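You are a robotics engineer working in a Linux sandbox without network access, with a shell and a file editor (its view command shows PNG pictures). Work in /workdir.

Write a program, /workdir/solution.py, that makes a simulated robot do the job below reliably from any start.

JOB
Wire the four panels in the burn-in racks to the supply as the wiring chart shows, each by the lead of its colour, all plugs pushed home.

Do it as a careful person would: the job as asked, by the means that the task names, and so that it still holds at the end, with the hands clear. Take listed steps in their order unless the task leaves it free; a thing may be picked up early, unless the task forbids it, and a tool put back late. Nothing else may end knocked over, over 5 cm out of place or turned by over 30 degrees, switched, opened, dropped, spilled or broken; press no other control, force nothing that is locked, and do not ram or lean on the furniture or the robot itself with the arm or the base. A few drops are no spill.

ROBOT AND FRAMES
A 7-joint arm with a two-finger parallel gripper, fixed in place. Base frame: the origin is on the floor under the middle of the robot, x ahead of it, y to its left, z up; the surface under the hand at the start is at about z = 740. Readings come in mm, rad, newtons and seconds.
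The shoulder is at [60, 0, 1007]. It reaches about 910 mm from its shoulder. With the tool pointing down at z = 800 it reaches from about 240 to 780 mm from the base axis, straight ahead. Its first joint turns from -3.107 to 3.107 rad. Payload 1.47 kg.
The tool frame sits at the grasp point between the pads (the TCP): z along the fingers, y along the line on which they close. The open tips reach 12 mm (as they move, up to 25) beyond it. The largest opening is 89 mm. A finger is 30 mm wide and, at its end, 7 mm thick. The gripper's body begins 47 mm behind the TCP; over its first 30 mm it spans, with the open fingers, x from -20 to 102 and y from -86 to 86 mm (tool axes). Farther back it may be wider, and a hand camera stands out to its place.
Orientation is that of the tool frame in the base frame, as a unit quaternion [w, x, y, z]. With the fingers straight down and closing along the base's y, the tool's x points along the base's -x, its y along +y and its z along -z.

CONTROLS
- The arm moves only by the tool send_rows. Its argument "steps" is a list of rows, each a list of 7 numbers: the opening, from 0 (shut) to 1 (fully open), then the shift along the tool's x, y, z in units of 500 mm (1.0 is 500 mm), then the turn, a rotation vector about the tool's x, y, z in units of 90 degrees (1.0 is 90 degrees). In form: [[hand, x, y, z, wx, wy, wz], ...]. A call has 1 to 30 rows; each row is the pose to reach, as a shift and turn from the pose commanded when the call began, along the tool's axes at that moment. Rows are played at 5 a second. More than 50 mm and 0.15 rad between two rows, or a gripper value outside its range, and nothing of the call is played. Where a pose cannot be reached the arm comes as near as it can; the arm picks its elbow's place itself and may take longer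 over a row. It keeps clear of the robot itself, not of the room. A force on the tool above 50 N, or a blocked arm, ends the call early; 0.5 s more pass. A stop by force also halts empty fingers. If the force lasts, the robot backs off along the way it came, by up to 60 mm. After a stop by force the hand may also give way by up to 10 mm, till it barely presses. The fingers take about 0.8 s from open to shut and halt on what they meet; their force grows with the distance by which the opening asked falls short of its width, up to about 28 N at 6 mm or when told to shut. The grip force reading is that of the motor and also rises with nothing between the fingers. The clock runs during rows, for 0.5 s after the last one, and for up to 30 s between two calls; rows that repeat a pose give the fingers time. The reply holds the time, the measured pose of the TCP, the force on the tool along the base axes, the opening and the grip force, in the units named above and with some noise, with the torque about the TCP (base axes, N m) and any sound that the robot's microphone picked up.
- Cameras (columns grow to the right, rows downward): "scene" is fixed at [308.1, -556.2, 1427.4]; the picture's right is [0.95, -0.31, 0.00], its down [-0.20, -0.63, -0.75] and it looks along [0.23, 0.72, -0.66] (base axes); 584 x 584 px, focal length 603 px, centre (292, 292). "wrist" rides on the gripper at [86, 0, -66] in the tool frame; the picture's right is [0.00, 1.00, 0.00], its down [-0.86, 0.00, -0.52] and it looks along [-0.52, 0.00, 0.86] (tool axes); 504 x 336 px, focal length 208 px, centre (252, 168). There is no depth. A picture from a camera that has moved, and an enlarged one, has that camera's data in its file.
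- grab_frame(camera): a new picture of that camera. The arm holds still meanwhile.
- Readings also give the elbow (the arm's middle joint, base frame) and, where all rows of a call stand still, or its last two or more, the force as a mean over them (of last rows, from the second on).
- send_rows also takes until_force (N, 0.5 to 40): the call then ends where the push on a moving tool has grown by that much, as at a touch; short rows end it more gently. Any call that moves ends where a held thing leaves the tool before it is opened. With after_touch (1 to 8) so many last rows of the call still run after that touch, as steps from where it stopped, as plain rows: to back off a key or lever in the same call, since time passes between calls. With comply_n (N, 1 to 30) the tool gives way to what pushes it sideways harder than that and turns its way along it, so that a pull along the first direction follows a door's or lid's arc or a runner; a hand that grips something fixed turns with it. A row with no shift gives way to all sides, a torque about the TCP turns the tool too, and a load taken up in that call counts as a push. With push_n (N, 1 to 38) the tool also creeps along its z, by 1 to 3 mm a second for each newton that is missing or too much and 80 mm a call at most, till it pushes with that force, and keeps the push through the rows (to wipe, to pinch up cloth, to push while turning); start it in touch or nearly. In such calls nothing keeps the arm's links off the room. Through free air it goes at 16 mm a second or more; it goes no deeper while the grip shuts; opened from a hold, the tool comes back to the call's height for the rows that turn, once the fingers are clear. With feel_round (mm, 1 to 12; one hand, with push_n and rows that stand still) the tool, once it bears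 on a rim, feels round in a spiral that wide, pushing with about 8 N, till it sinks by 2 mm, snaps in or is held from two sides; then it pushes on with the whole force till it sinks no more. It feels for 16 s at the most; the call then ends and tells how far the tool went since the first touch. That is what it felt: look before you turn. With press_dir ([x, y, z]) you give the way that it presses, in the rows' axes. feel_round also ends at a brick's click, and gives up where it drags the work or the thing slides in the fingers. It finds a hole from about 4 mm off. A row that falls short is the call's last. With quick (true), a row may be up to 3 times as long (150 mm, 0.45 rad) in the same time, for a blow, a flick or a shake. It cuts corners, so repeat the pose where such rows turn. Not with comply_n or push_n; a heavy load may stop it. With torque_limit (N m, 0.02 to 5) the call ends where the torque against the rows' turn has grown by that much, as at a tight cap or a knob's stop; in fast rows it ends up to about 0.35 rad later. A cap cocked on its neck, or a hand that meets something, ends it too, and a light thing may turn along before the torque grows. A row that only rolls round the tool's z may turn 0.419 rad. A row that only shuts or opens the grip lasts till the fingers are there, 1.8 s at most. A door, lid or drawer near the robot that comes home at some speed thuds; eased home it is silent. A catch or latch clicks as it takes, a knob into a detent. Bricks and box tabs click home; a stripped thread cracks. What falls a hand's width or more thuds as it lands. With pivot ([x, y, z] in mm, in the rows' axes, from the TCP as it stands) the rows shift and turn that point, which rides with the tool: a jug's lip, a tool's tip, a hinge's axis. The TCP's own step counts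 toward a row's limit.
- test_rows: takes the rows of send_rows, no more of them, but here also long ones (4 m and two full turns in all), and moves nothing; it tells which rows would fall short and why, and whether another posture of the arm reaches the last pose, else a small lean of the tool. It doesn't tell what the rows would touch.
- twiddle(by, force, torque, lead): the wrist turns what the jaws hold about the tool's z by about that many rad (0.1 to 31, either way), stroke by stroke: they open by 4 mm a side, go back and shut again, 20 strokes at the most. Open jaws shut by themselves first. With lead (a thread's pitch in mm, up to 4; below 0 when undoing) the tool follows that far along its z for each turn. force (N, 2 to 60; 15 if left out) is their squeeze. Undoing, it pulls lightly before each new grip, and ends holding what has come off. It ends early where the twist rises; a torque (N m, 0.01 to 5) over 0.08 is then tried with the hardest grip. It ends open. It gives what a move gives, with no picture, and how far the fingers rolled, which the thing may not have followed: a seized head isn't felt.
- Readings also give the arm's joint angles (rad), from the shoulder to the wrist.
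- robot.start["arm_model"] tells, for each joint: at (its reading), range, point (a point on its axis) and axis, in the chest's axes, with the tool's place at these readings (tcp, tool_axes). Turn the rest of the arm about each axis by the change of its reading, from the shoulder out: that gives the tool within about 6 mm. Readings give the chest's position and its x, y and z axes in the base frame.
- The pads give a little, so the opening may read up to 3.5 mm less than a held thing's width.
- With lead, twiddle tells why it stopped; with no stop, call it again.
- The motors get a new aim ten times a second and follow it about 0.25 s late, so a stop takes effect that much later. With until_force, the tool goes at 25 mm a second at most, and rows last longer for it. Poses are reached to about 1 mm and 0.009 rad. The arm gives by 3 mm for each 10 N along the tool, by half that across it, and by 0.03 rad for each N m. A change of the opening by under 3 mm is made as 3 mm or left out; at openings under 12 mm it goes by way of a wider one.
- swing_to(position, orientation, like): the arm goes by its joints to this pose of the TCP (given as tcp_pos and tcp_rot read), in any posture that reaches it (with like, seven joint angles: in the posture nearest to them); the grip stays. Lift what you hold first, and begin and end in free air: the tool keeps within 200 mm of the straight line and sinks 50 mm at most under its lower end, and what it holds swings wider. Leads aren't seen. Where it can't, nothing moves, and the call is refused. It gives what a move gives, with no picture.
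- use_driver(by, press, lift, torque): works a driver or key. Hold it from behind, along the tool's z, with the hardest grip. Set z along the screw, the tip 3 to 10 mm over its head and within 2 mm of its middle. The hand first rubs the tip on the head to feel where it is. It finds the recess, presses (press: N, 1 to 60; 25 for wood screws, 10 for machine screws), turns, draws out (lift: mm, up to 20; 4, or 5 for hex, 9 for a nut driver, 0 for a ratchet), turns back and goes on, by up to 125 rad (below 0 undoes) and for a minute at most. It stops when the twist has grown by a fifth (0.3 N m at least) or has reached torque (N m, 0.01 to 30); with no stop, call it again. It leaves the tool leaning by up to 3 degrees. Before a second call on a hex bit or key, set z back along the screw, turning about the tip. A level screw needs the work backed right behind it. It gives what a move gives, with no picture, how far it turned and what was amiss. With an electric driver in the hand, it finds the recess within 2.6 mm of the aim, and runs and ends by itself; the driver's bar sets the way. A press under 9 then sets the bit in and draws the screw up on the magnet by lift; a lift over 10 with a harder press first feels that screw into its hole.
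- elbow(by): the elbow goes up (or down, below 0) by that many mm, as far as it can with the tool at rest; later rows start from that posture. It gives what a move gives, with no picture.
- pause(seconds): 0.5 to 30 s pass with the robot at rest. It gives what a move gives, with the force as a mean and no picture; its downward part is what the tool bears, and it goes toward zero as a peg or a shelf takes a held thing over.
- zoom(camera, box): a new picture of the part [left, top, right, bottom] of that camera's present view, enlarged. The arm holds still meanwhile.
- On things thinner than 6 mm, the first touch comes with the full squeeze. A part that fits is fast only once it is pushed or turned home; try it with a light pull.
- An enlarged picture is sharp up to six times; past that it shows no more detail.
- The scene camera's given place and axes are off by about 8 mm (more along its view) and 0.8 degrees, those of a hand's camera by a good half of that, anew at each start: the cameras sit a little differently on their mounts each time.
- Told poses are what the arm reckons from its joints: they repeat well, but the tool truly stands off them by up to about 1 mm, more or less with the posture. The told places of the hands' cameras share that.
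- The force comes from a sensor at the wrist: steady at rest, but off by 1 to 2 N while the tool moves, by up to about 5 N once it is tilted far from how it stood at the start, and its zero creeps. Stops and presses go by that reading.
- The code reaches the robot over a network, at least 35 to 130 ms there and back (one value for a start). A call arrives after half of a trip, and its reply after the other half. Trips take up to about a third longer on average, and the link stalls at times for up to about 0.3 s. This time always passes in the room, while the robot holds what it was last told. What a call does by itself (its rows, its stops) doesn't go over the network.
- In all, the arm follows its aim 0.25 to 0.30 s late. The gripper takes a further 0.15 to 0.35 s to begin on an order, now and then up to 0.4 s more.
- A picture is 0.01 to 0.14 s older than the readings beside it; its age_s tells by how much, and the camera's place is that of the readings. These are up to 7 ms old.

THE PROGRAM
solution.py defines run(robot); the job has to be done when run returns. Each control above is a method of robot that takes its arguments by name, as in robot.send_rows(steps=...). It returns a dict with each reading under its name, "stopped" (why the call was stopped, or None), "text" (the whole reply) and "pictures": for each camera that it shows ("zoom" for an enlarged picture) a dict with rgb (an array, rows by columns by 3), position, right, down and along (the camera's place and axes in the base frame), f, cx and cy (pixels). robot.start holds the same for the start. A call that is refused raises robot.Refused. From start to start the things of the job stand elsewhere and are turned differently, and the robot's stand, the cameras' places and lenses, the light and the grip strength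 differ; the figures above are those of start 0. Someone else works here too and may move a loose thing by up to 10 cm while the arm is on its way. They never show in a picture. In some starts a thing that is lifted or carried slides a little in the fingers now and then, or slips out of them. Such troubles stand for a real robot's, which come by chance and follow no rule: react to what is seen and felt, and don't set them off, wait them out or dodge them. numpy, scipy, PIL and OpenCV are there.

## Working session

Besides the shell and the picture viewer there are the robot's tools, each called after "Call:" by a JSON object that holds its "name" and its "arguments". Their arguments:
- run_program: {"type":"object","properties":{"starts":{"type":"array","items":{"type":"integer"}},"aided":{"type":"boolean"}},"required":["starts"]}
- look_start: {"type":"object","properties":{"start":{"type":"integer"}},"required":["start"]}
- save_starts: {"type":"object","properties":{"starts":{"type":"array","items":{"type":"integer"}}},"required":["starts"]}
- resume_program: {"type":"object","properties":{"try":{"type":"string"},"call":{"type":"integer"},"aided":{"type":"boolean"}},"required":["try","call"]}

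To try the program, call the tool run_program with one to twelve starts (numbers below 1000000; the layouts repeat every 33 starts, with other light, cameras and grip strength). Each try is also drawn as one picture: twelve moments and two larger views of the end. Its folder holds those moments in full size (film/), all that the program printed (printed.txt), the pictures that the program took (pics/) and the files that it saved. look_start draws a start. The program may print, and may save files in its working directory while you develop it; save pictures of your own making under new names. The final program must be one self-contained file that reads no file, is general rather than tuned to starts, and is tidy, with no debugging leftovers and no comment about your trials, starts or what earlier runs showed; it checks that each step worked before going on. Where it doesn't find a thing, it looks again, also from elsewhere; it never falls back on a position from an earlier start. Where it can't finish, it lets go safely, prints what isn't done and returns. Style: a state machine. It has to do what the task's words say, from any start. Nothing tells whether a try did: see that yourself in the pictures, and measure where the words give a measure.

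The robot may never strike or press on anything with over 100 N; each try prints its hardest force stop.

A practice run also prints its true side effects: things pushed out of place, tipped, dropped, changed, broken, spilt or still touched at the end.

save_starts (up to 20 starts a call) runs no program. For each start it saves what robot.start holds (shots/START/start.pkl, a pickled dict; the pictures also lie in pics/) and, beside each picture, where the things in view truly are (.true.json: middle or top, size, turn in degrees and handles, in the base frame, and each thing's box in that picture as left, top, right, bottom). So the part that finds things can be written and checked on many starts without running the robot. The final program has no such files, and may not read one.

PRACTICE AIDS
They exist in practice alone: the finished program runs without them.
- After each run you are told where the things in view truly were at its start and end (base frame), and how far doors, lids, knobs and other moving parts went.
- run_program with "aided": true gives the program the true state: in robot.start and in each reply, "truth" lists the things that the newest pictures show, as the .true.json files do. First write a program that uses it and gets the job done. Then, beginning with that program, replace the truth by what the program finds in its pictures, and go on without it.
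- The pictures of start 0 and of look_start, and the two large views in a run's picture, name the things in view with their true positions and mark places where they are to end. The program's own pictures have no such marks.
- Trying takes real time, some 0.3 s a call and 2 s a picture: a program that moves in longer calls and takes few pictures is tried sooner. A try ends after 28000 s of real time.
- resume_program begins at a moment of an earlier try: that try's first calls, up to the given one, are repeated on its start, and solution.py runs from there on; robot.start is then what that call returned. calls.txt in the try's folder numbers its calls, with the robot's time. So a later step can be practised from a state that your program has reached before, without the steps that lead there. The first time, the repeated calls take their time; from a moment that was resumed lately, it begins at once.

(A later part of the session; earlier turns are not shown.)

```bash
cd /workdir; cat src/h_job.py
```

```text
# ---------------------------------------------------------------- the job

MOST_SURVEYS, MOST_FAILURES, MOST_INSPECTIONS = 6, 24, 8
LOOK_DOWN = 31


class Wiring:
    """A state machine: each state is a method that returns the next one."""

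    def __init__(self, robot):
        self.robot, self.arm = robot, Arm(robot)
        self.supply, self.tasks, self.task = None, [], None
        self.held = None
        self.surveys = self.inspections = self.troubles_holding = 0

    def run(self):
        state = self.survey
        while state:
            try:
                state = state()
            except (Trouble, self.robot.Refused) as trouble:
                print(f"{state.__name__}: {trouble}")
                state = self.recover

    # -- learning the station

    def survey(self):
        """Find the racks and the supply, read their labels and the chart, and list the tasks."""
        arm, nudge = self.arm, self.surveys
        self.surveys += 1
        arm.go_to_one_of([camera_on(np.array([560.0, 130.0 + 40 * (0, 1, -1)[nudge % 3], TABLE]), 460 + 15 * nudge, 0, 38)])
        racks = sorted(find_racks(arm.picture()), key=lambda rack: -rack[1])
        if len(racks) != 2:
            raise Trouble("the two racks are not in sight")
        supply = (racks[0] + racks[1]) / 2 + [-31, -9, 10]
        self.furnish([Pose(rack, np.eye(3)) for rack in racks], Pose(supply, np.eye(3)))
        chart = read_chart(arm.look(supply + [215, 0, 80], 420 + 20 * nudge, 0, 68 + 12 * (nudge % 2), 1.5))
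        sightings = []
        for numbers, place, far, yaw, tilt in (
                ([4, 5, 6, 7], supply, 230, 0, 48), ([0, 1], racks[0], 250, 70, 45), ([0, 1], racks[0], 240, -115, -20),
                ([4, 5, 6, 7], supply, 240, -140, -12), ([2, 3], racks[1], 250, -75, 45), ([2, 3], racks[1], 240, 110, -15),
                ([4, 5, 6, 7], supply, 240, 140, -12)):
            view = arm.look(place, far + 10 * nudge, yaw, tilt, 2, short=90 if yaw == 0 else 8 * nudge)
            uv = find_holes(view) if place is supply else find_slots(view, place)
            if uv is not None:
                sightings.append((view, numbers, uv))
        if chart is None or any(sum(numbers[0] == first for _, numbers, _ in sightings) < 2 for first in (0, 2, 4)):
            raise Trouble("the chart or some sockets could not be made out")
        places, miss = triangulate(arm.mount, sightings, np.repeat([SLOT_HEIGHT, HOLE_HEIGHT], 4))
        if miss > 0.6:
            raise Trouble("the pictures of the sockets disagree")
        self.list_tasks(chart, places, [view for view, _, _ in sightings])
        return self.choose

    def furnish(self, racks, supply):
        self.arm.room = Room()
        for rack in racks:
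            self.arm.room.add_rack(rack.shifted((TABLE - rack.at[2]) * UP))
        self.arm.room.add_supply(supply.shifted((TABLE - supply.at[2]) * UP))
        self.supply = supply

    def list_tasks(self, chart, places, views):
        groups = [places[:2], places[2:4], places[4:]]
        *racks, supply = [Pose(group.mean(axis=0), turn(UP, yaw_of(group[0] - group[-1]) - 90)) for group in groups]
        self.furnish(racks, supply)
        slots = [Pose(places[k], racks[k // 2].axes @ turn([0, 1, 0], 90) @ turn([1, 0, 0], 90)) for k in range(4)]
        holes = [Pose(place, supply.axes) for place in places[4:]]
        panels = assign([np.max([label_scores(view, place + rack.axes @ [-98, -15, -32], -18 * rack.axes[:, 1],
                                              14 * rack.axes[:, 0], "ABCD") for view in views], axis=0)
                         for place, rack in zip(places, np.repeat(racks, 2))], "ABCD")
        channels = assign([np.max([label_scores(view, hole.at + 28 * UP, -16 * hole.axes[:, 1], 14 * UP, "1234", True)
                                   for view in views], axis=0) for hole in holes], "1234")
        if not panels or not channels:
            raise Trouble("the labels could not be read")
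        print("chart:", ", ".join(" ".join(row) for row in chart))
        rounds, flats = [], {}
        for panel, colour, channel in chart:
            near = Task(f"{colour} lead to channel {channel}", colour, "round", holes[channels.index(channel)])
            far = Task(f"{colour} lead to panel {panel}", colour, "flat", slots[panels.index(panel)], other_end=near)
            near.other_end = flats[panels.index(panel)] = far
            rounds.append(near)
        flats[1].after, flats[2].after = flats[0], flats[3]
        rounds.sort(key=lambda task: -np.linalg.norm(task.socket.at - task.other_end.socket.at))
        self.tasks = rounds + [flats[k] for k in (0, 1, 3, 2)]

    # -- finding a plug

    def choose(self):
        """The supply's ends first; in each rack the outer panel first, as the hand leans over the inner one."""
        waiting = [task for task in self.tasks if not task.done and task.failures < MOST_FAILURES]
        if not waiting or self.arm.heard("pop"):
            return self.inspect if self.inspections < MOST_INSPECTIONS else self.withdraw
        waiting = [task for task in waiting if task.kind == waiting[0].kind and task.after not in waiting]
        self.task = task = min(waiting, key=lambda task: task.put_off)
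        return self.regrasp if task.at_socket else self.locate if task.seen else self.search

    def overviews(self):
        """Pictures of the bench from above, beginning where the plug was last known to be."""
        arm, middle, known = self.arm, self.supply.at[1], self.task.last_place
        spots = [(500, middle + side) for side in (0, 230, -230)]
        spots += [(x, middle + side) for x, sides in ((620, (-160, 160)), (480, (-420, 420))) for side in sides]
        if known is not None:
            spots.insert(0, (np.clip(known[0], 470, 560), known[1]))
        for x, y in spots:
            spot = np.array([x, y + 12 * (self.task.failures % 3), TABLE])
            if self.task.within_reach(spot, 200):
                arm.go_to_one_of(camera_on(spot - [90, 0, 0], far, 0, tilt) for far in (400, 350) for tilt in (25, 10, 40, -5))
                yield arm.picture(spot, 1.6)

    def search(self):
        """Look over the bench, noting every plug that is still to be wired; failing that, note where the lead ends."""
        task, lead = self.task, np.zeros((0, 3))
        for view in self.overviews():
            for colour in COLOURS:
                self.note_plugs(view, [end for end in self.tasks if end.colour == colour and not end.done])
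            if task.seen:
                return self.locate
            finder = PlugFinder(view, task.colour)
            places = finder.patches(self.arm.room, LEAD_THICKNESS / 2, 0.8, 3.5)
            lead = np.concatenate([lead, [place for place in places if task.within_reach(place)] or lead[:0]])
        if task.last_place is None:
            if len(lead) < 20:
                raise Trouble(f"the {task.colour} lead is not in sight")
            start = lead.mean(axis=0) if task.other_end.last_place is None else task.other_end.last_place
            task.last_place = lead[np.argsort(np.linalg.norm(lead - start, axis=1))[-5]]
        return self.tow

    def note_plugs(self, view, ends):
        if all(task.seen for task in ends):
            return
        for pose in PlugFinder(view, ends[0].colour).plugs(self.arm.room):
            known = [task.seen.at for task in ends if task.seen] + [place for task in ends for place in task.false_places]
            if ends[0].within_reach(pose.at) and all(np.linalg.norm(place - pose.at) > 15 for place in known):
                plug = identify([PlugFinder(self.arm.picture(pose.at, 5), ends[0].colour)], pose, [task.kind for task in ends])
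                for task in ends:
                    if plug.sure and task.kind == plug.shape.kind and not task.seen:
                        task.seen = plug.pose

    def locate(self):
        """Measure the plug from straight above and from the side, and plan the grip."""
        arm, task = self.arm, self.task
        rough, task.seen = task.seen, None
        yaw = yaw_of(rough.axes[:, 0])
        arm.go_to_one_of(camera_on(rough.at, far, yaw + more, LOOK_DOWN + lean)
                         for lean in (0, 20) for more in (0, 90, -90, 180) for far in (190, 230))
        above = PlugFinder(arm.picture(rough.at, 2.5), task.colour)
        found = min(above.plugs(arm.room), key=lambda pose: np.linalg.norm(pose.at - rough.at), default=None)
        if found is None:
            task.false_places += (rough.at,)
            return self.search
        arm.go_to_one_of(arm.aim.shifted(side * found.axes[:, 1] + rise * UP) for rise in (0, 40) for side in (90, -90, 60, -60))
        finders = [above, PlugFinder(arm.picture(found.at, 4), task.colour)]
        plug = identify(finders, found, [end.kind for end in (task, task.other_end) if not end.done])
        if not plug.sure:
            task.false_places += (rough.at,)
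            raise Trouble("what lies there does not look like a plug")
        if plug.shape.kind != task.kind:
            task.other_end.seen = plug.pose
            raise Trouble("the plug there is the lead's other end")
        task.plug, task.seen, task.last_place = plug, plug.pose, plug.pose.at
        task.bench = PlugFinder(arm.picture(), task.colour)
        task.plan = usable(arm, insertions(arm, task, plug.shape), plug.pose)
        anyhow = grips_from_above(arm, plug.pose, plug.shape.opening, grid([0, -8, 8], [0, -3.5, 3.5]))
        grip = unrolled(plug.pose) @ task.plan.grip if task.plan else next(anyhow, None)
        if grip is None or covered(finders, plug) or task.failures % 3 == 2:
            return self.tow
        task.grasp = raised(grip, 3.6) if crowded(above, plug) else grip
        return self.grasp

    def tow(self):
        """Pinch the lead near a plug that the hand cannot get at, and draw the plug out onto the open bench."""
        arm, task = self.arm, self.task
        plug, task.last_place, task.seen, task.false_places = task.last_place, None, None, ()
        inward = np.sign(self.supply.at[1] - plug[1])
        spot = np.array([np.clip(plug[0] - 40, 440, self.supply.at[0] - 70), plug[1], TABLE])
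        spot[1] += inward * (60 + 50 * min(len(task.bad_pinches), 2))
        views = []
        for shift in ([0, 0, 0], [-100, 0, 0], [0, 100 * inward, 0]):
            arm.go_to_one_of(camera_on(spot + shift - [back, 0, 0], far, 0, tilt)
                             for back in (0, 40) for far in (320, 370) for tilt in (LOOK_DOWN, 45, 15))
            views.append(arm.picture(spot, 1.4))
        grip = plan_pinch(arm, views, task.colour, plug, task.bad_pinches)
        task.bad_pinches = (plug if grip is None else grip.at, *task.bad_pinches[:3])
        if grip is None:
            raise Trouble("no free piece of the lead is in sight")
        path, place = plan_tow(arm, task, grip, plug, PlugFinder(views[1], task.colour).cluttered)
        arm.grip(PINCH_OPENING)
        arm.travel(grip.shifted(45 * UP))
        arm.descend(grip)
        arm.grip(0)
        if arm.width < 0.8:
            raise Trouble("the fingers missed the lead")
        if any(arm.touch(pose, 4, 15) for pose in path[1:-1]):
            raise Trouble("the lead does not come freely")
        arm.touch(path[-1], 4, 15)
        task.failures, task.last_place, task.bad_pinches = task.failures + 1, place, ()
        arm.grip(24)
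        arm.slip_out(way_out(arm, arm.aim, arm.opening, 70))
        return self.search

    # -- wiring it

    def grasp(self):
        """Take the plug off the bench; where the fingers catch a lead with it, take it again a little higher."""
        arm, task = self.arm, self.task
        shape, pose = task.plug.shape, task.plug.pose
        arm.grip(shape.opening)
        arm.travel(task.grasp.shifted(40 * UP))
        if arm.touch(task.grasp.shifted(14 * UP), 6, 13):
            raise Trouble("something is under the hand")
        again = fit_plug([PlugFinder(arm.picture(pose.at, 3), task.colour)], shape, pose, [2, 2, 0, 0, 0, 4])
        if again.contrast < 0.24 or np.linalg.norm(again.pose.at - pose.at) > 2.5:
            raise Trouble("the plug has moved")
        arm.descend(task.grasp)
        arm.grip(0)
        for gap in (3.6, 4.8):
            if arm.width > shape.width + 0.9:
                arm.grip(shape.opening)
                arm.play([raised(arm.aim, gap)])
                arm.grip(0)
        if not 10.5 < arm.width < 20.5:
            raise Trouble(f"the fingers closed to {arm.width} mm")
        self.held, self.troubles_holding = between_pads(arm.pose.inverse() @ pose), 0
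        arm.move(arm.aim.shifted(40 * UP), 10)
        if task.plan is None or not -0.7 < arm.width - shape.width < 0.9:
            task.failures += 1
            return self.lay_down
        self.check_held()
        return self.carry

    def regrasp(self):
        """Take hold again of a plug that was left part of the way in its socket."""
        arm, task, plan = self.arm, self.task, self.task.plan
        out = self.sticks_out(task)
        if out is None or task.failures % 4 == 3:
            task.at_socket = False
            return self.search
        path = way_in(arm, plan.seat.shifted(-out * plan.seat.axes[:, 0]) @ plan.grip, plan.shape.opening)
        arm.grip(plan.shape.opening)
        arm.travel(path[0])
        arm.come_in(path)
        arm.grip(0)
        if abs(arm.width - plan.shape.width) > 1.5:
            raise Trouble(f"the fingers closed to {arm.width} mm")
        self.held, self.troubles_holding = plan.grip.inverse(), 0
        return self.insert

    def lay_down(self):
        """Put the held plug back on the bench, on a spot where it can be taken well."""
        arm, task = self.arm, self.task
        spot, path = plan_lay_down(arm, task)
        arm.travel(path[0], self.load())
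        for pose in path[1:]:
            arm.move(pose, 15)
        arm.touch(path[-1].shifted(-13.5 * UP))
        arm.grip(30)
        self.held, task.seen, task.last_place = None, spot, spot.at
        arm.move(arm.aim.shifted(45 * UP))
        return self.choose

    def load(self):
        shape = self.task.plug.shape
        return self.held.point(np.concatenate([shape.tip, shape.body]))

    def check_held(self):
        """See that the plug sits between the fingers as it was taken; tells how far it is to the side."""
        arm, shape = self.arm, self.task.plug.shape
        expected = arm.pose @ self.held
        view = arm.picture(expected.at, 4)
        finders = [PlugFinder(view, self.task.colour)]
        plug, slid = (fit_plug(finders, shape, expected, [far, 0.5, far, 0, 2 * far, 1]) for far in (0.7, 3))
        if slid.contrast > plug.contrast + 0.1:
            plug = slid
        if plug.contrast < 0.23 or abs(arm.width - shape.width) > 1.5:
            raise Trouble("the plug is not seen in the fingers")
        if np.linalg.norm(np.cross(plug.pose.at - expected.at, unit(expected.at - view.eye.at))) > 3.8:
            raise Trouble("the plug has slid in the fingers")
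        return expected.local(plug.pose.at)[1]

    def tool_for(self, plug_pose):
        return plug_pose @ self.held.inverse()

    def carry(self):
        """Bring the plug before its socket, and line it up by sight."""
        arm, shape, seat = self.arm, self.task.plan.shape, self.task.plan.seat
        path = way_in(arm, self.tool_for(seat.shifted(-(shape.tip_length + 8) * seat.axes[:, 0])), shape.width)
        arm.travel(path[0], self.load())
        aside = self.check_held()
        arm.come_in(path)
        if shape.kind == "flat":
            aside -= block_offset(arm.picture(seat.at, 4), seat.shifted((HALF_LENGTH + 2.5) * seat.axes[:, 0]))
        self.held = self.held.shifted(0.7 * np.clip(aside, -2.5, 2.5) * self.held.axes[:, 1])
        return self.insert

    def insert(self):
        """Push the plug home till it snaps; where it misses its socket, feel for that first."""
        arm, shape, seat = self.arm, self.task.plan.shape, self.task.plan.seat
        home, way = self.tool_for(seat), seat.axes[:, 0]
        arm.heard("snap")
        arm.press(home, way, 25)
        if arm.heard("snap"):
            return self.release
        if (home.at - arm.pose.at) @ way > 0:
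            tip = self.held.point([HALF_LENGTH + shape.tip_length, 0, 0])
            arm.play([arm.aim] * 3, push_n=12, feel_round=4, press_dir=(arm.aim.axes.T @ way).tolist(), pivot=tip.tolist())
            found = arm.pose.shifted(((home.at - arm.pose.at) @ way) * way)
            arm.relax()
            if np.linalg.norm(found.at - home.at) < 4.5:
                arm.press(found, way, 30)
        if arm.heard("snap"):
            return self.release
        raise Trouble(f"the plug did not snap in; it stayed {(home.at - arm.pose.at) @ way:.1f} mm short")

    def release(self):
        arm, task = self.arm, self.task
        arm.grip(task.plan.shape.opening)
        self.held = None
        task.done, task.at_socket, task.seen, task.last_place = True, False, None, task.socket.at
        for other in self.tasks:
            other.put_off = False
        arm.aim = arm.pose
        path = way_out(arm, arm.aim, arm.opening, 90 if task.kind == "round" else 130)
        arm.room.add_plug(task, task.socket, (task.other_end if task.kind == "flat" else task).socket.point([-80, 0, 0]))
        arm.slip_out(path)
        return self.choose

    # -- checking, and ending

    def inspect(self):
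        """Check by sight that every wired plug is still home."""
        self.inspections += 1
        for task in (task for task in self.tasks if task.done):
            out = self.sticks_out(task)
            if out is None or out > 4:
                print(f"inspect: the {task.name} has come out")
                task.done, task.at_socket = False, out is not None
                del self.arm.room.plugs[task]
        waiting = any(not task.done and task.failures < MOST_FAILURES for task in self.tasks)
        return self.choose if waiting else self.withdraw

    def sticks_out(self, task):
        """How far the plug stands out of its socket; None if it is not seen there."""
        seat = task.seats(task.shape)[0]
        for turned in (0, 35, -35):
            if task.kind == "round":
                view = self.arm.look(seat.at, 210, turned, 38, 4)
            else:
                view = self.arm.look(seat.at, 190, yaw_of(seat.at) + turned, 60, 4, short=70)
            finder = PlugFinder(view, task.colour)
            plug = max((fit_plug([finder], replace(task.shape, tip=task.shape.body), seat.shifted(-out * seat.axes[:, 0]),
                                 [2, 0.4, 0.4, 3, 1.5, 1.5]) for out in (0, 4, 8)), key=lambda plug: plug.contrast)
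            if plug.contrast > (0.27 if finder.shows(plug.pose) else 0.39):
                return -seat.local(plug.pose.at)[0]
        return None

    def recover(self):
        """Free the hand, and go on with what can be done."""
        arm, task = self.arm, self.task
        if task is None:
            return self.survey if self.surveys < MOST_SURVEYS else self.finish
        task.failures += 1
        task.put_off = True
        if task.failures > 2 * MOST_FAILURES:
            return self.finish
        if self.held is not None:
            place = arm.pose.point(self.held.at)
            task.seen, task.last_place = None, place * [1, 1, 0] + TABLE * UP
            task.at_socket = np.linalg.norm(place - task.socket.at) < 35
            self.troubles_holding += 1
            if arm.width > 10 and (not task.at_socket or arm.draw_out(-task.socket.axes[:, 0], 30)):
                task.at_socket = False
                if self.troubles_holding < 3:
                    return self.lay_down
                arm.set_down()
        self.held = None
        if arm.opening < FULL_OPENING:
            arm.grip(max(arm.opening, 28))
            arm.back_off()
        return self.choose

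    def withdraw(self):
        """Take the hand well clear of the leads; should a plug be heard to come out meanwhile, go back to it."""
        self.arm.go_to_one_of([camera_on(np.array([self.supply.at[0] - 100, self.supply.at[1], TABLE]), 460, 0, 38)])
        return self.inspect if self.arm.heard("pop") and self.inspections < MOST_INSPECTIONS else self.finish

    def finish(self):
        """End with the fingers open, and tell what is not done."""
        if self.arm.opening < 28:
            with contextlib.suppress(self.robot.Refused):
                self.arm.grip(28)
        for name in [task.name for task in self.tasks if not task.done] if self.tasks else ["any of the wiring"]:
            print("not done:", name)
        return None


def between_pads(pose):
    """A plug's pose in the tool's frame, once the pads have lined it up."""
    forward = unit(pose.axes[:, 0] * [1, 0, 1])
    across = np.array([0, np.sign(pose.axes[1, 1]), 0])
    return Pose(pose.at * [1, 0, 1], frame(forward, np.cross(forward, across)))


def crowded(finder, plug):
    """Whether another lead lies so close beside the plug that the fingers would take it too."""
    near = plug.shape.width / 2 + np.arange(1.5, 7)
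    return finder.cluttered(level(plug.pose).point(grid(np.arange(-24, 12), np.r_[near, -near], [-3]))).sum() > 8


def covered(finders, plug):
    """Whether another lead lies across the plug."""
    top = plug.pose.point(grid(np.arange(-20, 12), [-2, 0, 2], [plug.shape.half_height + 1]))
    return all(finder.cluttered(top).sum() > 5 for finder in finders)


def run(robot):
    Wiring(robot).run()
```

```bash
cd /workdir; cat src/b_view.py src/d_plug.py
```

```text
# ---------------------------------------------------------------- pictures

CAMERA_ON_HAND = Pose(np.array([86.0, 0.0, -66.0]),
                      np.array([[0.0, -0.856, -0.517], [1.0, 0.0, 0.0], [0.0, -0.517, 0.856]]))
HUES = {"red": (2, 20), "yellow": (49, 20), "green": (152, 30), "blue": (220, 22)}


class Mount:
    """How the hand camera truly sits, relative to its told place."""

    def __init__(self):
        self.set(np.zeros(6))

    def set(self, values):
        self.error = Pose(np.array(values[:3]), Rotation.from_rotvec(np.radians(values[3:6])).as_matrix())


class View:
    """A picture of the hand camera with its geometry."""

    def __init__(self, picture, mount):
        self.rgb = np.asarray(picture["rgb"], np.float32)
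        axes = np.stack([picture[k] for k in ("right", "down", "along")], axis=1)
        self.told = Pose(np.asarray(picture["position"], float), axes)
        self.mount = mount
        self.f = float(picture["f"])
        self.centre = np.array([picture["cx"], picture["cy"]], float) - 0.5

    @property
    def eye(self):
        return self.told @ self.mount.error

    def project(self, points):
        local = self.eye.local(points)
        return self.centre + self.f * local[..., :2] / np.maximum(local[..., 2:], 1.0)

    def sees(self, points, margin=0):
        uv = self.project(points)
        return np.all((uv >= margin) & (uv < np.array(self.rgb.shape[1::-1]) - margin), axis=-1)

    def on_level(self, uv, z):
        eye, flat = self.eye, (np.asarray(uv, float) - self.centre) / self.f
        rays = np.concatenate([flat, np.ones_like(flat[..., :1])], axis=-1) @ eye.axes.T
        return eye.at + rays * (z - eye.at[2]) / np.minimum(rays[..., 2:], -1e-3)

    def pixels_per_mm(self, point):
        return self.f / self.eye.local(point)[2]


def sample(image, uv):
    """The image's values at these pixel places."""
    rows = np.ascontiguousarray(uv, np.float32).reshape(-1, uv.shape[-2], 2)
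    parts = [cv2.remap(image, rows[k:k + 30000], None, cv2.INTER_LINEAR, borderMode=cv2.BORDER_REPLICATE)
             for k in range(0, len(rows), 30000)]
    return np.concatenate(parts).reshape(uv.shape[:-1] + image.shape[2:])


def ramp(x, low, high):
    return np.clip((x - low) / (high - low), 0.0, 1.0).astype(np.float32)


def tone(rgb, name, grey=None):
    """How much each pixel is of that colour, 0 to 1; grey is the brightness of the bench."""
    hue, saturation, value = cv2.split(cv2.cvtColor(rgb + 2.0, cv2.COLOR_RGB2HSV))
    if name in HUES:
        middle, width = HUES[name]
        near = ramp(np.abs((hue - middle + 180) % 360 - 180), width + 4, width - 4)
        return near * ramp(saturation, 0.33, 0.52) * ramp(value, 14, 30)
    if name == "white":
        return ramp(value / grey, 1.15, 1.45) * ramp(saturation, 0.36, 0.26)
    return ramp(value / grey, 0.72, 0.48)


def blobs(mask, least):
    """The connected parts of a mask that have at least so many pixels."""
    labels, count = ndimage.label(mask)
    sizes = np.bincount(labels.ravel(), minlength=count + 1)
    return [labels == k for k in range(1, count + 1) if sizes[k] >= least]


def middle_of(weights):
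    return np.array(ndimage.center_of_mass(weights)[::-1])


def grown(mask, by):
    disc = cv2.getStructuringElement(cv2.MORPH_ELLIPSE, (2 * int(by) + 1,) * 2)
    return cv2.dilate(mask.astype(np.uint8), disc) > 0


# ---------------------------------------------------------------- plugs
# A plug's frame sits in the middle of its body: x toward the tip, y across its width.

def ring(radius, corners=8):
    angles = (np.arange(corners) + 0.5) * 2 * np.pi / corners
    return radius * np.stack([np.cos(angles), np.sin(angles)], axis=1)


def rounded_box(half_width, half_height, corner):
    return np.concatenate([grid([-half_width, half_width], [corner - half_height, half_height - corner]),
                           grid([corner - half_width, half_width - corner], [-half_height, half_height])])


def solid_between(*sections):
    """Corner points of a solid through these sections, each (x, outline in y and z)."""
    return np.array([[x, y, z] for x, outline in sections for y, z in outline])


def outline_of(view, pose, corners, hidden_by=None):
    """Points along a part's outline in the picture: in the plug's frame, and their outward ways."""
    uv = view.project(pose.point(corners))
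    hull = cv2.convexHull(uv.astype(np.float32), returnPoints=False).ravel()
    points, ways = [], []
    for a, b in zip(hull, np.roll(hull, -1)):
        count = int(round(np.linalg.norm(uv[b] - uv[a]) / view.pixels_per_mm(pose.at) / 1.5))
        for share in (np.arange(count) + 0.5) / max(count, 1):
            points.append(corners[a] + share * (corners[b] - corners[a]))
            ways.append(unit((uv[b] - uv[a])[::-1] * [1, -1]))
    points, ways = np.reshape(points, (-1, 3)), np.reshape(ways, (-1, 2))
    if hidden_by is not None and len(points):
        cover = cv2.convexHull(view.project(pose.point(hidden_by)).astype(np.float32))
        margin = 0.5 * view.pixels_per_mm(pose.at)
        free = [cv2.pointPolygonTest(cover, (float(u), float(v)), True) < -margin
                for u, v in view.project(pose.point(points))]
        points, ways = points[free], ways[free]
    return points, ways


@dataclass(eq=False)
class Shape:
    kind: str
    width: float
    half_height: float
    tip_length: float
    body: np.ndarray
    tip: np.ndarray

    @property
    def opening(self):
        """How wide the fingers come down round the plug."""
        return self.width + 12

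    def outline(self, view, pose):
        """The outline's points and outward ways, and how many of them, the first, belong to the body."""
        parts = [outline_of(view, pose, self.body), outline_of(view, pose, self.tip, self.body),
                 outline_of(view, pose, SLEEVE, self.body)]
        return *(np.concatenate(column) for column in zip(*parts)), len(parts[0][0])


def flat_shape(half_width, half_height, blade):
    end, side = rounded_box(half_width - 0.6, half_height - 0.6, 0.4), rounded_box(half_width, half_height, 0.9)
    return Shape("flat", 2 * half_width, half_height, 7.0,
                 solid_between((-12.9, end), (-12.3, side), (12.3, side), (12.9, end)),
                 solid_between((HALF_LENGTH, rounded_box(*blade, 0.2)), (19.8, rounded_box(*blade, 0.2))))


AXIS_HEIGHT, HALF_LENGTH, LEAD_THICKNESS = 6.0, 13.0, 4.0
SLEEVE = solid_between((-HALF_LENGTH, ring(4.0)), (-22, ring(2.9)))
FLAT = flat_shape(7.5, 6.0, (5.1, 2.0))
FLAT_ON_EDGE = flat_shape(6.0, 7.5, (2.0, 5.1))
ROUND = Shape("round", 12.0, 6.0, 10.0,
              solid_between((-HALF_LENGTH, ring(6.0)), (HALF_LENGTH, ring(6.0))),
              solid_between((HALF_LENGTH, ring(2.6)), (21, ring(2.6)), (22.6, ring(1.5))))


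class PlugFinder:
    """Finds and measures the lead of one colour, and its plugs, in one picture."""

    def __init__(self, view, colour):
        self.view, self.colour = view, colour
        self.rgb = rgb = cv2.GaussianBlur(view.rgb, (0, 0), 0.7)
        value = rgb.max(axis=2)
        plain = (value - rgb.min(axis=2) < 0.25 * value) & (value > 0.45 * np.percentile(value, 75))
        self.grey = float(np.median(value[plain])) if plain.any() else 100.0
        self.own = tone(rgb, colour, self.grey)
        self.dark = tone(rgb, "black", self.grey)
        self.root = np.sqrt(rgb / self.grey).astype(np.float32)

    def others(self):
        """How much each pixel is of the colour of another lead."""
        return np.max([tone(self.rgb, colour, self.grey) for colour in COLOURS if colour != self.colour], axis=0)

    def thin(self):
        """How much each pixel is of the colour, in something no thicker than a lead."""
        size = int(9 * self.view.f / (self.view.eye.at[2] - TABLE))
        return self.own * ~grown(cv2.erode(self.own, np.ones((size, size))) > 0.4, size * 0.7 + 1)

    def cluttered(self, points):
        """Whether another lead is seen at each point."""
        return (sample(self.others, self.view.project(points)) > 0.5) & self.view.sees(points)

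    def probe(self, image, places, axes, local):
        """The image's values at these local points, for each place and each of the axes."""
        return sample(image, self.view.project(places[:, None, None] + np.einsum("aij,pj->api", axes, local)))

    def like_plug(self, places, axes):
        """How much the picture looks like a plug at each place, with each of these axes."""
        body = self.probe(self.own, places, axes, grid(np.linspace(-9, 9, 5), [-3.5, 0, 3.5], [3.5])).mean(axis=-1)
        sleeve = self.probe(self.dark, places, axes, grid([-16, -18.5], [0], [1])).mean(axis=-1)
        neck = self.probe(self.dark, places, axes, grid([-18], [-8, 8], [0])).min(axis=-1)
        flanks = self.probe(self.own, places, axes, grid([-8, 0, 8], [-12, 12], [0])).mean(axis=-1)
        lead = self.probe(self.own, places, axes, grid([-26], [-4, -2, 0, 2, 4], [0])).max(axis=-1)
        return body ** 2 * sleeve * (1 - 0.5 * neck) * (1 - 0.5 * flanks) * (0.6 + 0.4 * lead)

    def patches(self, room, height, thinnest, thickest):
        """Places at that height over the open bench that lie this deep (mm) within the colour."""
        depth = cv2.distanceTransform((self.own > 0.4).astype(np.uint8), cv2.DIST_L2, 3)
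        pixels = np.argwhere(depth > 0)[:, ::-1]
        places = self.view.on_level(pixels, TABLE + height)
        thickness = depth[pixels[:, 1], pixels[:, 0]] * self.view.eye.local(places)[:, 2] / self.view.f
        places = thinned(places[(thickness > thinnest) & (thickness < thickest)], 1.5)
        return places[room.open_bench(places, self.view.eye.at)]

    def plugs(self, room):
        """Rough poses of the plugs on the bench, the likeliest first."""
        places = self.patches(room, AXIS_HEIGHT + 3.5, 3, 14) - 3.5 * UP
        if not len(places):
            return []
        axes = np.array([turn(UP, yaw) for yaw in range(0, 360, 8)])
        scores = np.concatenate([self.like_plug(places[k:k + 200], axes) for k in range(0, len(places), 200)])
        found = []
        while scores.max() > 0.25 and len(found) < 4:
            k, a = np.unravel_index(scores.argmax(), scores.shape)
            found.append(Pose(places[k], axes[a]))
            scores[np.linalg.norm(places - places[k], axis=1) < 20] = 0
        return found

    def coloured(self, pose):
        """How much of the top of a plug's body has the right colour."""
        return float(sample(self.own, self.view.project(pose.point(grid(np.arange(-10, 11, 2), [-2, 0, 2], [5])))).mean())

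    def shows(self, pose):
        """Whether a plug's colour and its dark sleeve are seen where they would be, in light or in shade."""
        own = tone(self.rgb, self.colour, 0.5 * self.grey)
        body = sample(own, self.view.project(pose.point(grid(np.arange(-10, 5, 2), [-2, 0, 2], [0]))))
        sleeve = sample(self.dark, self.view.project(pose.point(grid([-19, -20, -21], [-1, 0, 1], [0]))))
        return body.mean() > 0.5 and sleeve.mean() > 0.4

    def contrast(self, outline, places, axes, gap):
        """How well an outline lies on the picture's edges and round the colour, for many poses."""
        points, ways, inner = outline
        scale = self.view.pixels_per_mm(places[0])
        uv = self.view.project(places[:, None] + points @ axes.transpose(0, 2, 1))
        step = ways * max(gap * scale, 1.0)
        edges = np.linalg.norm(sample(self.root, uv - step) - sample(self.root, uv + step), axis=-1)
        filled = sample(self.own, uv[:, :inner] - ways[:inner] * 1.5 * scale).mean(axis=1)
        return (edges / (edges + 0.3)).mean(axis=1), filled


@dataclass
class Sighting:
    shape: Shape
    pose: Pose
    contrast: float
    coloured: float

    @property
    def sure(self):
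        return self.contrast > 0.27 and self.coloured > 0.4


def fit_plug(finders, shape, pose, spread):
    """Move the pose till the plug's outline lies on the pictures' edges.

    spread: how far it may be off, along and about its own axes.
    """
    chance = np.random.default_rng(0)
    spread = np.array(spread, float) + 1e-3
    moved, scatter, best = np.zeros(6), np.eye(6), pose
    for gap in (1.8, 1.5, 1.2, 1.0, 0.8, 0.6, 0.5, 0.4, 0.3, 0.3, 0.3, 0.3):
        tries = moved + chance.normal(size=(400, 6)) @ scatter.T
        tries[0] = moved
        places = pose.point(tries[:, :3] * spread[:3])
        axes = pose.axes @ Rotation.from_rotvec(np.radians(tries[:, 3:] * spread[3:])).as_matrix()
        contrast, filled = np.mean([finder.contrast(shape.outline(finder.view, best), places, axes, gap)
                                    for finder in finders], axis=0)
        elite = tries[np.argsort(-(contrast + 0.15 * filled - 0.002 * (tries ** 2).sum(axis=1)))[:24]]
        scatter = np.linalg.cholesky((elite - moved).T @ (elite - moved) / len(elite) + 1e-6 * np.eye(6))
        moved = elite.mean(axis=0)
        best = pose @ Pose(moved[:3] * spread[:3], Rotation.from_rotvec(np.radians(moved[3:] * spread[3:])).as_matrix())
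    return Sighting(shape, best, float(contrast[0]), max(finder.coloured(best) for finder in finders))


def on_its_nose(pose, pitch):
    """The pose of a lying plug once its lead holds its tail up by that angle."""
    return (pose @ Pose(np.zeros(3), turn([0, 1, 0], pitch))).shifted(HALF_LENGTH * np.sin(np.radians(pitch)) * UP)


def fit_in_space(finders, plug):
    """Measure a plug from several places: it may lie flat on the bench, or be propped up by a lead."""
    shape = plug.shape
    flat = fit_plug(finders, shape, plug.pose, [0.8, 0.8, 1.5, 0, 0, 2])
    propped = max((fit_plug(finders, shape, on_its_nose(plug.pose, pitch), [1.2, 0.8, 1.5, 5, 4, 2]) for pitch in (0, 12, 24)),
                  key=lambda sighting: sighting.contrast)
    if propped.contrast < flat.contrast + 0.025:
        return flat if flat.pose.at[2] > plug.pose.at[2] + 1.2 else replace(flat, pose=plug.pose)
    sunk = max(TABLE - propped.pose.point(shape.body)[:, 2].min(), 0)
    return replace(propped, pose=propped.pose.shifted(sunk * UP))


def identify(finders, pose, kinds):
    """The best fitting shape of these kinds for a plug that lies about there."""
    fits = [fit_plug(finders[:1], shape, pose.shifted((shape.half_height - AXIS_HEIGHT) * UP), [3, 2.5, 0, 0, 0, 8])
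            for shape in (ROUND, FLAT, FLAT_ON_EDGE) if shape.kind in kinds]
    if len(finders) > 1:
        fits = [fit_in_space(finders, plug) for plug in fits]
    return max(fits, key=lambda sighting: sighting.contrast)


# ---------------------------------------------------------------- leads

def lead_points(finders, room, bare):
    """Points on a lead, clear of the fixtures, that pictures from several places agree on; bare: without its plugs."""
    (view, mask), *others = [(finder.view, finder.thin if bare else finder.own) for finder in finders]
    pixels = np.argwhere(mask > 0.6)[:20000, ::-1]
    if not len(pixels):
        return np.zeros((0, 3))
    places = np.array([view.on_level(pixels, TABLE + height) for height in range(-4, 120, 2)])
    agree = np.min([sample(mask, view.project(places)) * view.sees(places) for view, mask in others], axis=0)
    best = ndimage.gaussian_filter1d(agree, 1.5, axis=0).argmax(axis=0), np.arange(len(pixels))
    places = thinned(places[best][agree[best] > 0.5], 2)
    return places[room.distance(places, room.plates) > 3]


def find_pinches(own, others):
    """Poses along a lead where it runs straight and the fingers can take it by itself."""
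    everything, found = np.concatenate([own, others]), []
    for point in thinned(own, 8):
        near = own[np.linalg.norm(own - point, axis=1) < 20]
        middle = near.mean(axis=0)
        pose = Pose(middle, turn(UP, yaw_of(np.linalg.svd(near - middle, full_matrices=False)[2][0])))
        along, across, above = pose.local(everything).T
        between = (np.abs(along) < 20) & (np.abs(across) < 15) & (above > -16)
        stray = (np.abs(across) > 6) | (np.arange(len(everything)) >= len(own))
        if np.ptp(pose.local(near)[:, 0]) > 27 and (between & stray).sum() < 3:
            found.append(pose)
    return found
```

```bash
cd /workdir; cat dbg.py sm.py cl.py pv.py sim.py t16.py ed.py; ls runs | tail -5; ls runs/032*
```

```text
# ======== development only
import pickle, time
np.set_printoptions(precision=1, suppress=True, linewidth=200)
LOG=[]; LINES=[]; CALLS=[]; CAP=1100
RESUME=None; HOOK=lambda W:None
class Stop(BaseException): pass
_print=print
def log(*a):
    LINES.append(' '.join(str(x) for x in a))
def print(*a):
    log('!!',*a)
class Spy:
    def __init__(s,r): s.r=r; s.start=r.start; s.Refused=r.Refused; s.n=0; s.truth={}; s.tag=''; s.last=r.start; s.npic=0
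    def __getattr__(s,name):
        f=getattr(s.r,name)
        def call(**k):
            if s.n>=CAP: raise Stop()
            s.n+=1
            try: d=f(**k)
            except s.Refused as e:
                s.n-=1; CALLS.append((s.n,s.tag,name,k,None)); log('      #%d REFUSED'%s.n,name,str(e)[:40],np.array(k.get('position',[])),np.round(s.last['joint angles'],1),np.round(k.get('like',[]),1)); raise
            CALLS.append((s.n,s.tag,name,k,{a:b for a,b in d.items() if a not in('pictures','truth')}))
            if 'tcp_pos' in d: s.last=d
            t=d.get('truth')
            if t: s.truth={x['name']:x for x in (t['things'] if isinstance(t,dict) else t)}
            for c,p in (d.get('pictures') or {}).items():
                LOG.append(dict(p,n=s.n,tag=s.tag,tcp=s.last['tcp_pos'],rot=s.last['tcp_rot'],w=s.last['gripper_width'],truth=s.truth,held=W.held and (W.held.at,W.held.axes),task=W.task and W.task.name,mount=(W.arm.mount.error.at,W.arm.mount.error.axes)))
            if d.get('heard') not in(None,'snap') or (d.get('stopped') and 'until_force' not in k and 'feel_round' not in k): log('      #%d'%s.n,'heard',d.get('heard'),(d.get('stopped') or '')[:150],d['wrist_force'])
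            if name=='swing_to':
                dq=np.array(d['joint angles'])-k['like']
                if np.abs(dq).max()>0.3: log('      #%d swing dq'%s.n,dq,np.array(k['like']))
            if name in('send_rows','swing_to'):
                extra=[l for l in d['text'].split('\n') if l.split(':')[0] not in('clock','tcp_pos','tcp_rot','wrist_force','wrist_torque','gripper_width','grasp_force','joint angles','elbow','chest position','chest axes',"joints allow a turn about the tool's z of",'stops so far','mean force','heard','stopped','truth')]; extra=[e[:110] for e in extra]
                if extra and not d['stopped']: log('      #%d'%s.n,str(extra)[:120],np.round(d['joint angles'],1))
            return d
        return call
def pdiff(a,b):
    return '%s %s'%(a.local(b.at),np.degrees(rotvec(a.axes.T@b.axes)))
_fit=fit_plug
def fit_plug(finders,shape,pose,spread):
    r=_fit(finders,shape,pose,spread)
    if W.robot.tag not in('search','locate') and list(spread)!=[3,2.5,0,0,0,8]: log('      fit#%d'%W.robot.n,shape.kind,shape.width,'%.2f %.2f'%(r.contrast,r.coloured),pdiff(pose,r.pose))
    LOG[-1].setdefault('fits',[]).append((shape.kind,shape.width,pose.at,pose.axes,r.pose.at,r.pose.axes,r.contrast,r.coloured))
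    return r
SHOTS=0
def shots(s):
    s.arm.picture(); v=View(s.robot.start['pictures']['scene'],Mount()); u=np.clip(v.project(s.task.socket.at+[0,0,30]),60,524).astype(int)
    s.robot.zoom(camera='scene',box=[int(u[0])-60,int(u[1])-60,int(u[0])+60,int(u[1])+60])
def wrap(name):
    f=getattr(Wiring,name)
    def g(s):
        s.robot.tag=name; n=s.robot.n
        if name not in('choose',): log('#%d %s %s'%(n,name,s.task.name if s.task and name in('locate','search','tow','regrasp') else ''))
        try:
            r=f(s)
            if name=='release' and s.task.kind=='flat' and SHOTS: shots(s)
        finally:
            if name=='survey' and s.tasks: log('   mount',s.arm.mount.error.at,[t.socket.at for t in s.tasks[::4]])
            if name=='locate' and s.task.plug and s.task.seen: 
                t=s.robot.truth.get('%s %s plug'%(s.task.kind,s.task.colour))
                log('   at',s.task.plug.pose.at,'yaw %.0f'%yaw_of(s.task.plug.pose.axes[:,0]),t and (t['centre'],t['yaw']),s.task.plug.shape.width,'tilt',s.task.plan and round(np.degrees(np.arccos(min(1,-s.task.plan.grip.axes[2,2])))))
            if name=='grasp': log('   width',s.arm.width)
        return r
    g.__name__=name; setattr(Wiring,name,g)
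for _n in STATES: wrap(_n)
def run(robot):
    global W
    global CAP
    t=time.process_time()
    W=Wiring(Spy(robot))
    try: W.run()
    except Stop: log('!! CAP')
    except Exception:
        import traceback; log(traceback.format_exc()); _print('CRASH',traceback.format_exc()[-200:])
    finally:
        pickle.dump(LOG,open('log.pkl','wb')); pickle.dump(CALLS,open('calls.pkl','wb')); open('log.txt','w').write('\n'.join(LINES)+'\n')
    _print('done',sum(t.done for t in W.tasks),'fails',[t.failures for t in W.tasks],'calls',W.robot.n,'clock',W.robot.last['clock'],'cpu %.0f'%(time.process_time()-t))

_pt=plan_tow
def plan_tow(arm,task,grip,plug,cl):
    log('   pinch',grip.at,'plug',plug); r=_pt(arm,task,grip,plug,cl); log('   to',r[0][-1].at,r[1]); return r
_pl=plan_lay_down
def plan_lay_down(*a):
    r=_pl(*a); log('   lay',r[0].at,round(yaw_of(r[0].axes[:,0])),len(r[1])); return r
_cov=covered
def covered(f,p):
    r=_cov(f,p)
    if r: log('   covered')
    return r
_cr=crowded
def crowded(f,p):
    r=_cr(f,p)
    if r: log('   crowded')
    return r
_grip=Arm.grip
def grip(s,o):
    _grip(s,o)
    if o==0 and W.robot.tag in('grasp','regrasp'): log('      shut',s.width,'tips %.1f'%(s.pose.point(hand_points(20))[:,2].min()-TABLE))
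    if o==0 and W.robot.tag=='tow': log('   pinched',s.width,s.pose.at,W.robot.last['grasp_force'])
Arm.grip=grip

_press=Arm.press
def press(s,target,way,most):
    if most==30: log('      felt',pdiff(W.task.plan.seat,s.pose@W.held),s.sounds)
    _press(s,target,way,most); log('      press'+'2'*(most==30),pdiff(W.task.plan.seat,s.pose@W.held),s.sounds)
Arm.press=press
_so=Wiring.sticks_out
def sticks_out(s,task):
    r=_so(s,task); log('   out',task.name,r,s.robot.truth.get('%s %s plug'%(task.kind,task.colour),{}).get('centre')); return r
Wiring.sticks_out=sticks_out

_bo=block_offset
def block_offset(v,b):
    r=_bo(v,b); log('      block %.1f'%r); return r
"""sm.py RUN [starts]: short account"""
import sys,glob,re
run=int(sys.argv[1]); ds=sorted(glob.glob(f'runs/{run:03d}_start*'),key=lambda d:int(d.split('start')[1]))
for d in ds:
    if sys.argv[2:] and d.split('start')[1] not in sys.argv[2:]: continue
    print('==',d.split('start')[1]); cur=''; n=''; seen={}
    for l in open(d+'/log.txt'):
        l=l.rstrip(); out=None
        m=re.match(r'#(\d+) (\w+) ?(.*)',l)
        if m:
            n=m[1]
            if m[3]: cur=re.sub(r' lead to (channel|panel) ','',m[3])
            if m[2] in('tow','lay_down','regrasp'): out=m[2].upper()
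        elif l.startswith('!!') and 'chart:' not in l or re.search('REFUSED|Traceback|Error|heard (pop|thud)|covered|swing dq|left the|limit|blocked|snag',l): out=re.sub(' +',' ',l.strip())[:130]
        if out:
            k=(cur,re.sub(r'[-\d. ]','',out)); seen[k]=seen.get(k,0)+1
            if seen[k]<3: print(' ',n,cur,out)
    print('   repeats',{k[0]+' '+k[1][-25:]:v for k,v in seen.items() if v>2})
"""cl.py RUN START from to"""
import pickle,sys,numpy as np
np.set_printoptions(precision=1,suppress=True,linewidth=200)
for n,tag,name,k,r in pickle.load(open(f'runs/{int(sys.argv[1]):03d}_start{sys.argv[2]}/calls.pkl','rb')):
    if int(sys.argv[3])<=n<=int(sys.argv[4]) and (r is None or 'tcp_pos' in r):
        if r is None: print(n,'REFUSED',np.array(k.get('position',[]))); continue
        st=np.array(k['steps'][-1]) if 'steps' in k else None
        print(n,name[:5],'' if st is None else '%d %s %s'%(len(k['steps']),st[1:4]*500,st[4:]*90),[a for a in k if a not in('steps','position','orientation','like','press_dir','pivot')] or '','->',np.array(r['tcp_pos']),np.array(r['wrist_force']),r['gripper_width'],r.get('heard') or '',(r['stopped'] or '')[:45])
"""pv.py RUN start:n[r] ... : pictures (r: raw) from several starts"""
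from ov import *
ims=[]; cache={}
for a in sys.argv[2:]:
    s,n=a.split(':'); raw=n.endswith('r'); n=int(n.rstrip('r'))
    L=cache.setdefault(s,None) or loadlog(sys.argv[1],s); cache={s:L}
    p=min((p for p in L if p['n']>=n),key=lambda p:p['n'])
    im=crop(p,p.get('fits'),size=480 if raw else 320,raw=raw); cv2.putText(im,'s'+s,(im.shape[1]-40,im.shape[0]-8),0,0.5,(0,255,255)); ims.append(im)
mont(ims,'v/a.png',3 if any(a.endswith('r') for a in sys.argv[2:]) else 4)
from lib import *
class FakeRobot:
    class Refused(Exception): pass
    def __init__(s): s.start=pickle.load(open('shots/0/start.pkl','rb'))
def station(dx=0,dy=0):
    W=Wiring(FakeRobot()); o=np.array([dx,dy,0.])
    racks=[Pose(np.array([686,444,775.5])+o,np.eye(3)),Pose(np.array([686,-166,775.5])+o,np.eye(3))]
    sup=Pose(np.array([655,130,780.])+o,np.eye(3)); W.furnish(racks,sup)
    R=turn([0,1,0],90)@turn([1,0,0],90); T={}
    for n,y,c,h in zip('ABCD',(485,403,-125,-207),('yellow','white','red','blue'),(106,202,58,154)):
        r=Task(c+'R',c,'round',Pose(np.array([655,h,780.])+o,np.eye(3))); f=Task(n,c,'flat',Pose(np.array([686,y,775.5])+o,R),other_end=r); r.other_end=f
        T[n]=f; T[n.lower()]=r
    return W,T
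def put(arm,pose,opening):
    arm.aim=arm.pose=pose; arm.joints=arm.chain.solve(pose); arm.opening=opening
def tiltof(plan): return round(np.degrees(np.arccos(min(1,-plan.grip.axes[2,2]))))
from sim import *
for dx,dy in((0,0),(50,0),(0,-50),(50,-50),(0,50)):
  W,T=station(dx,dy); arm=W.arm
  for n in 'abcd': arm.room.plugs[T[n]]=Box(T[n].socket,(-65,-8,-8),(0,8,8))
  out=[]
  for n,o in (('A',None),('A','B'),('B','A'),('D',None),('D','C'),('C','D')):
    if o: arm.room.plugs[T[o]]=Box(T[o].socket,(-65,-8,-8),(0,8,8))
    for sh in (FLAT,FLAT_ON_EDGE):
        P=insertions(arm,T[n],sh); out.append('%s%s%s:%s'%(n,'|'+o if o else '','e' if sh is FLAT_ON_EDGE else '',' '.join('%d%s'%(tiltof(p),'+-'[int(p.seat.axes[1,2]<0)] if sh is FLAT else '') for p in P)))
    if o: del arm.room.plugs[T[o]]
  print(dx,dy); print('  '+'\n  '.join(a+'   '+b for a,b in zip(out[::2],out[1::2])))
def sub(f,a,b):
    f='src/'+f if '/' not in f and f[1]=='_' else f
    s=open(f).read(); assert s.count(a)==1,(f,a,s.count(a)); open(f,'w').write(s.replace(a,b))
def between(f,a,b,new):
    f='src/'+f if '/' not in f and f[1]=='_' else f
    s=open(f).read(); i=s.index(a); j=s.index(b,i) if b else len(s); open(f,'w').write(s[:i]+new+s[j:])
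032_start66
032_start68
032_start70
032_start75
032_start77
runs/032_start40:
calls.pkl
calls.txt
film
film.png
log.pkl
log.txt
pics
printed.txt
solution.py

runs/032_start41:
calls.pkl
calls.txt
film
film.png
log.pkl
log.txt
pics
printed.txt
solution.py

runs/032_start45:
calls.pkl
calls.txt
film
film.png
log.pkl
log.txt
pics
printed.txt
solution.py

runs/032_start46:
calls.pkl
calls.txt
film
film.png
log.pkl
log.txt
pics
printed.txt
solution.py

runs/032_start47:
calls.pkl
calls.txt
film
film.png
log.pkl
log.txt
pics
printed.txt
solution.py

runs/032_start49:
calls.pkl
calls.txt
film
film.png
log.pkl
log.txt
pics
printed.txt
solution.py

runs/032_start52:
calls.pkl
calls.txt
film
film.png
log.pkl
log.txt
pics
printed.txt
solution.py

runs/032_start66:
calls.pkl
calls.txt
film
film.png
log.pkl
log.txt
pics
printed.txt
solution.py

runs/032_start68:
calls.pkl
calls.txt
film
film.png
log.pkl
log.txt
pics
printed.txt
solution.py

runs/032_start70:
calls.pkl
calls.txt
film
film.png
log.pkl
log.txt
pics
printed.txt
solution.py

runs/032_start75:
calls.pkl
calls.txt
film
film.png
log.pkl
log.txt
pics
printed.txt
solution.py

runs/032_start77:
calls.pkl
calls.txt
film
film.png
log.pkl
log.txt
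pics
printed.txt
solution.py
```

```bash
cd /workdir; cat lib.py; grep -n "mount" runs/032_start45/log.txt; grep -n "white lead to panel" runs/032_start45/log.txt | head -3; sed -n '/locate white lead to panel/,$p' runs/032_start45/log.txt | head -60
```

```text
import glob,pickle
import os
_here=os.path.dirname(os.path.abspath(__file__))
exec(compile(''.join(open(f).read() for f in sorted(glob.glob(_here+'/src/*.py'))),'all.py','exec'))
np.set_printoptions(precision=2,suppress=True,linewidth=190)
STARTS=[1,2,4,5,7,8,9,11,13,15]
def calib(S):
    m=Mount(); V=lambda t:[View(x,m) for x in S[:-1] if x['tag']==t]
    racks=sorted(find_racks(V('over')[0]),key=lambda r:-r[1]); si=[]
    for k,t in enumerate(('AB','CD')):
        for v in V(t):
            uv=find_slots(v,racks[k])
            if uv is None: print('  no slots',t)
            else: si.append((v,[2*k,2*k+1],uv))
    for v in V('supply'):
        uv=find_holes(v)
        if uv is None: print('  no holes')
        else: si.append((v,[4,5,6,7],uv))
    X,rms=triangulate(m,si,np.array([SLOT_HEIGHT]*4+[HOLE_HEIGHT]*4))
    return m,V,X,rms,racks
3:   mount [ 2.9 -0.4  3.1] [array([655.2,  53.3, 778.7]), array([687.5, 433.1, 773.9])]
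76:#219 locate white lead to panel B
84:#247 locate white lead to panel B
92:#274 locate white lead to panel B
#219 locate white lead to panel B
   at [527.5 465.8 746. ] yaw 69 ([525.0, 467.0, 746.0], -37.0) 15.0 tilt None
#229 grasp 
      fit#236 flat 15.0 0.47 1.00 [ 1.5  0.5 -0. ] [ 0.  -0.  -0.2]
      shut 14.7 tips 1.3
   width 14.7
#240 lay_down 
   lay [527.5 465.8 746. ] 69 2
#247 locate white lead to panel B
   at [528.1 465.6 746. ] yaw 67 ([526.0, 467.0, 746.0], -39.0) 15.0 tilt None
#256 grasp 
      fit#263 flat 15.0 0.47 0.99 [ 1.7  0.4 -0. ] [-0.  -0.  -0.4]
      shut 15.2 tips 0.6
   width 15.2
#267 lay_down 
   lay [528.1 465.6 746. ] 67 2
#274 locate white lead to panel B
   at [528.8 466.  746. ] yaw 65 ([527.0, 467.0, 746.0], -40.0) 15.0 tilt None
#283 tow white lead to panel B
   pinch [515.3 433.4 765.8] plug [528.8 466.  746. ]
   to [480.  393.4 768. ] [499.1 421.8 746. ]
   pinched 3.3 [515.6 433.2 765.3] 27.8
#303 search white lead to panel B
#308 locate white lead to panel B
   at [496.2 427.7 746. ] yaw 61 ([494.0, 429.0, 746.0], -46.0) 15.0 tilt None
#314 grasp 
      fit#321 flat 15.0 0.51 0.99 [1.  0.4 0. ] [-0.  -0.  -0.3]
      shut 14.7 tips 0.7
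   width 14.7
#325 lay_down 
   lay [496.2 427.7 746. ] 61 2
#332 locate white lead to panel B
   at [496.1 428.9 746. ] yaw 57 ([494.0, 430.0, 746.0], -52.0) 15.0 tilt None
#341 grasp 
      fit#348 flat 15.0 0.50 1.00 [1.1 0.2 0. ] [-0.  -0.  -0.1]
      shut 14.7 tips 0.9
   width 14.7
#352 lay_down 
   lay [496.1 428.9 746. ] 57 2
#359 locate white lead to panel B
   at [496.5 429.6 746. ] yaw 55 ([494.0, 431.0, 746.0], -53.0) 15.0 tilt None
#368 tow white lead to panel B
   pinch [475.4 396.2 765.8] plug [496.5 429.6 746. ]
   to [440.  356.2 768. ] [463.5 386.7 746. ]
   pinched 3.3 [475.6 396.6 765.7] 28.0
#388 search white lead to panel B
#393 locate white lead to panel B
   at [461.2 389.3 746. ] yaw 52 ([459.0, 391.0, 746.0], -53.0) 15.0 tilt None
#400 grasp 
      fit#405 flat 15.0 0.51 0.95 [ 1.1  0.6 -0. ] [-0.  -0.   0.1]
      shut 15.2 tips 0.8
   width 15.2
#409 lay_down 
   lay [461.2 389.3 746. ] 52 2
#416 locate white lead to panel B
   at [461.2 389.7 746. ] yaw 48 ([459.0, 391.0, 746.0], -57.0) 15.0 tilt None
#423 grasp 
      fit#428 flat 15.0 0.48 0.89 [ 1.2  0.8 -0. ] [0.  0.  0.1]
      shut 14.7 tips 0.9
   width 14.7
```

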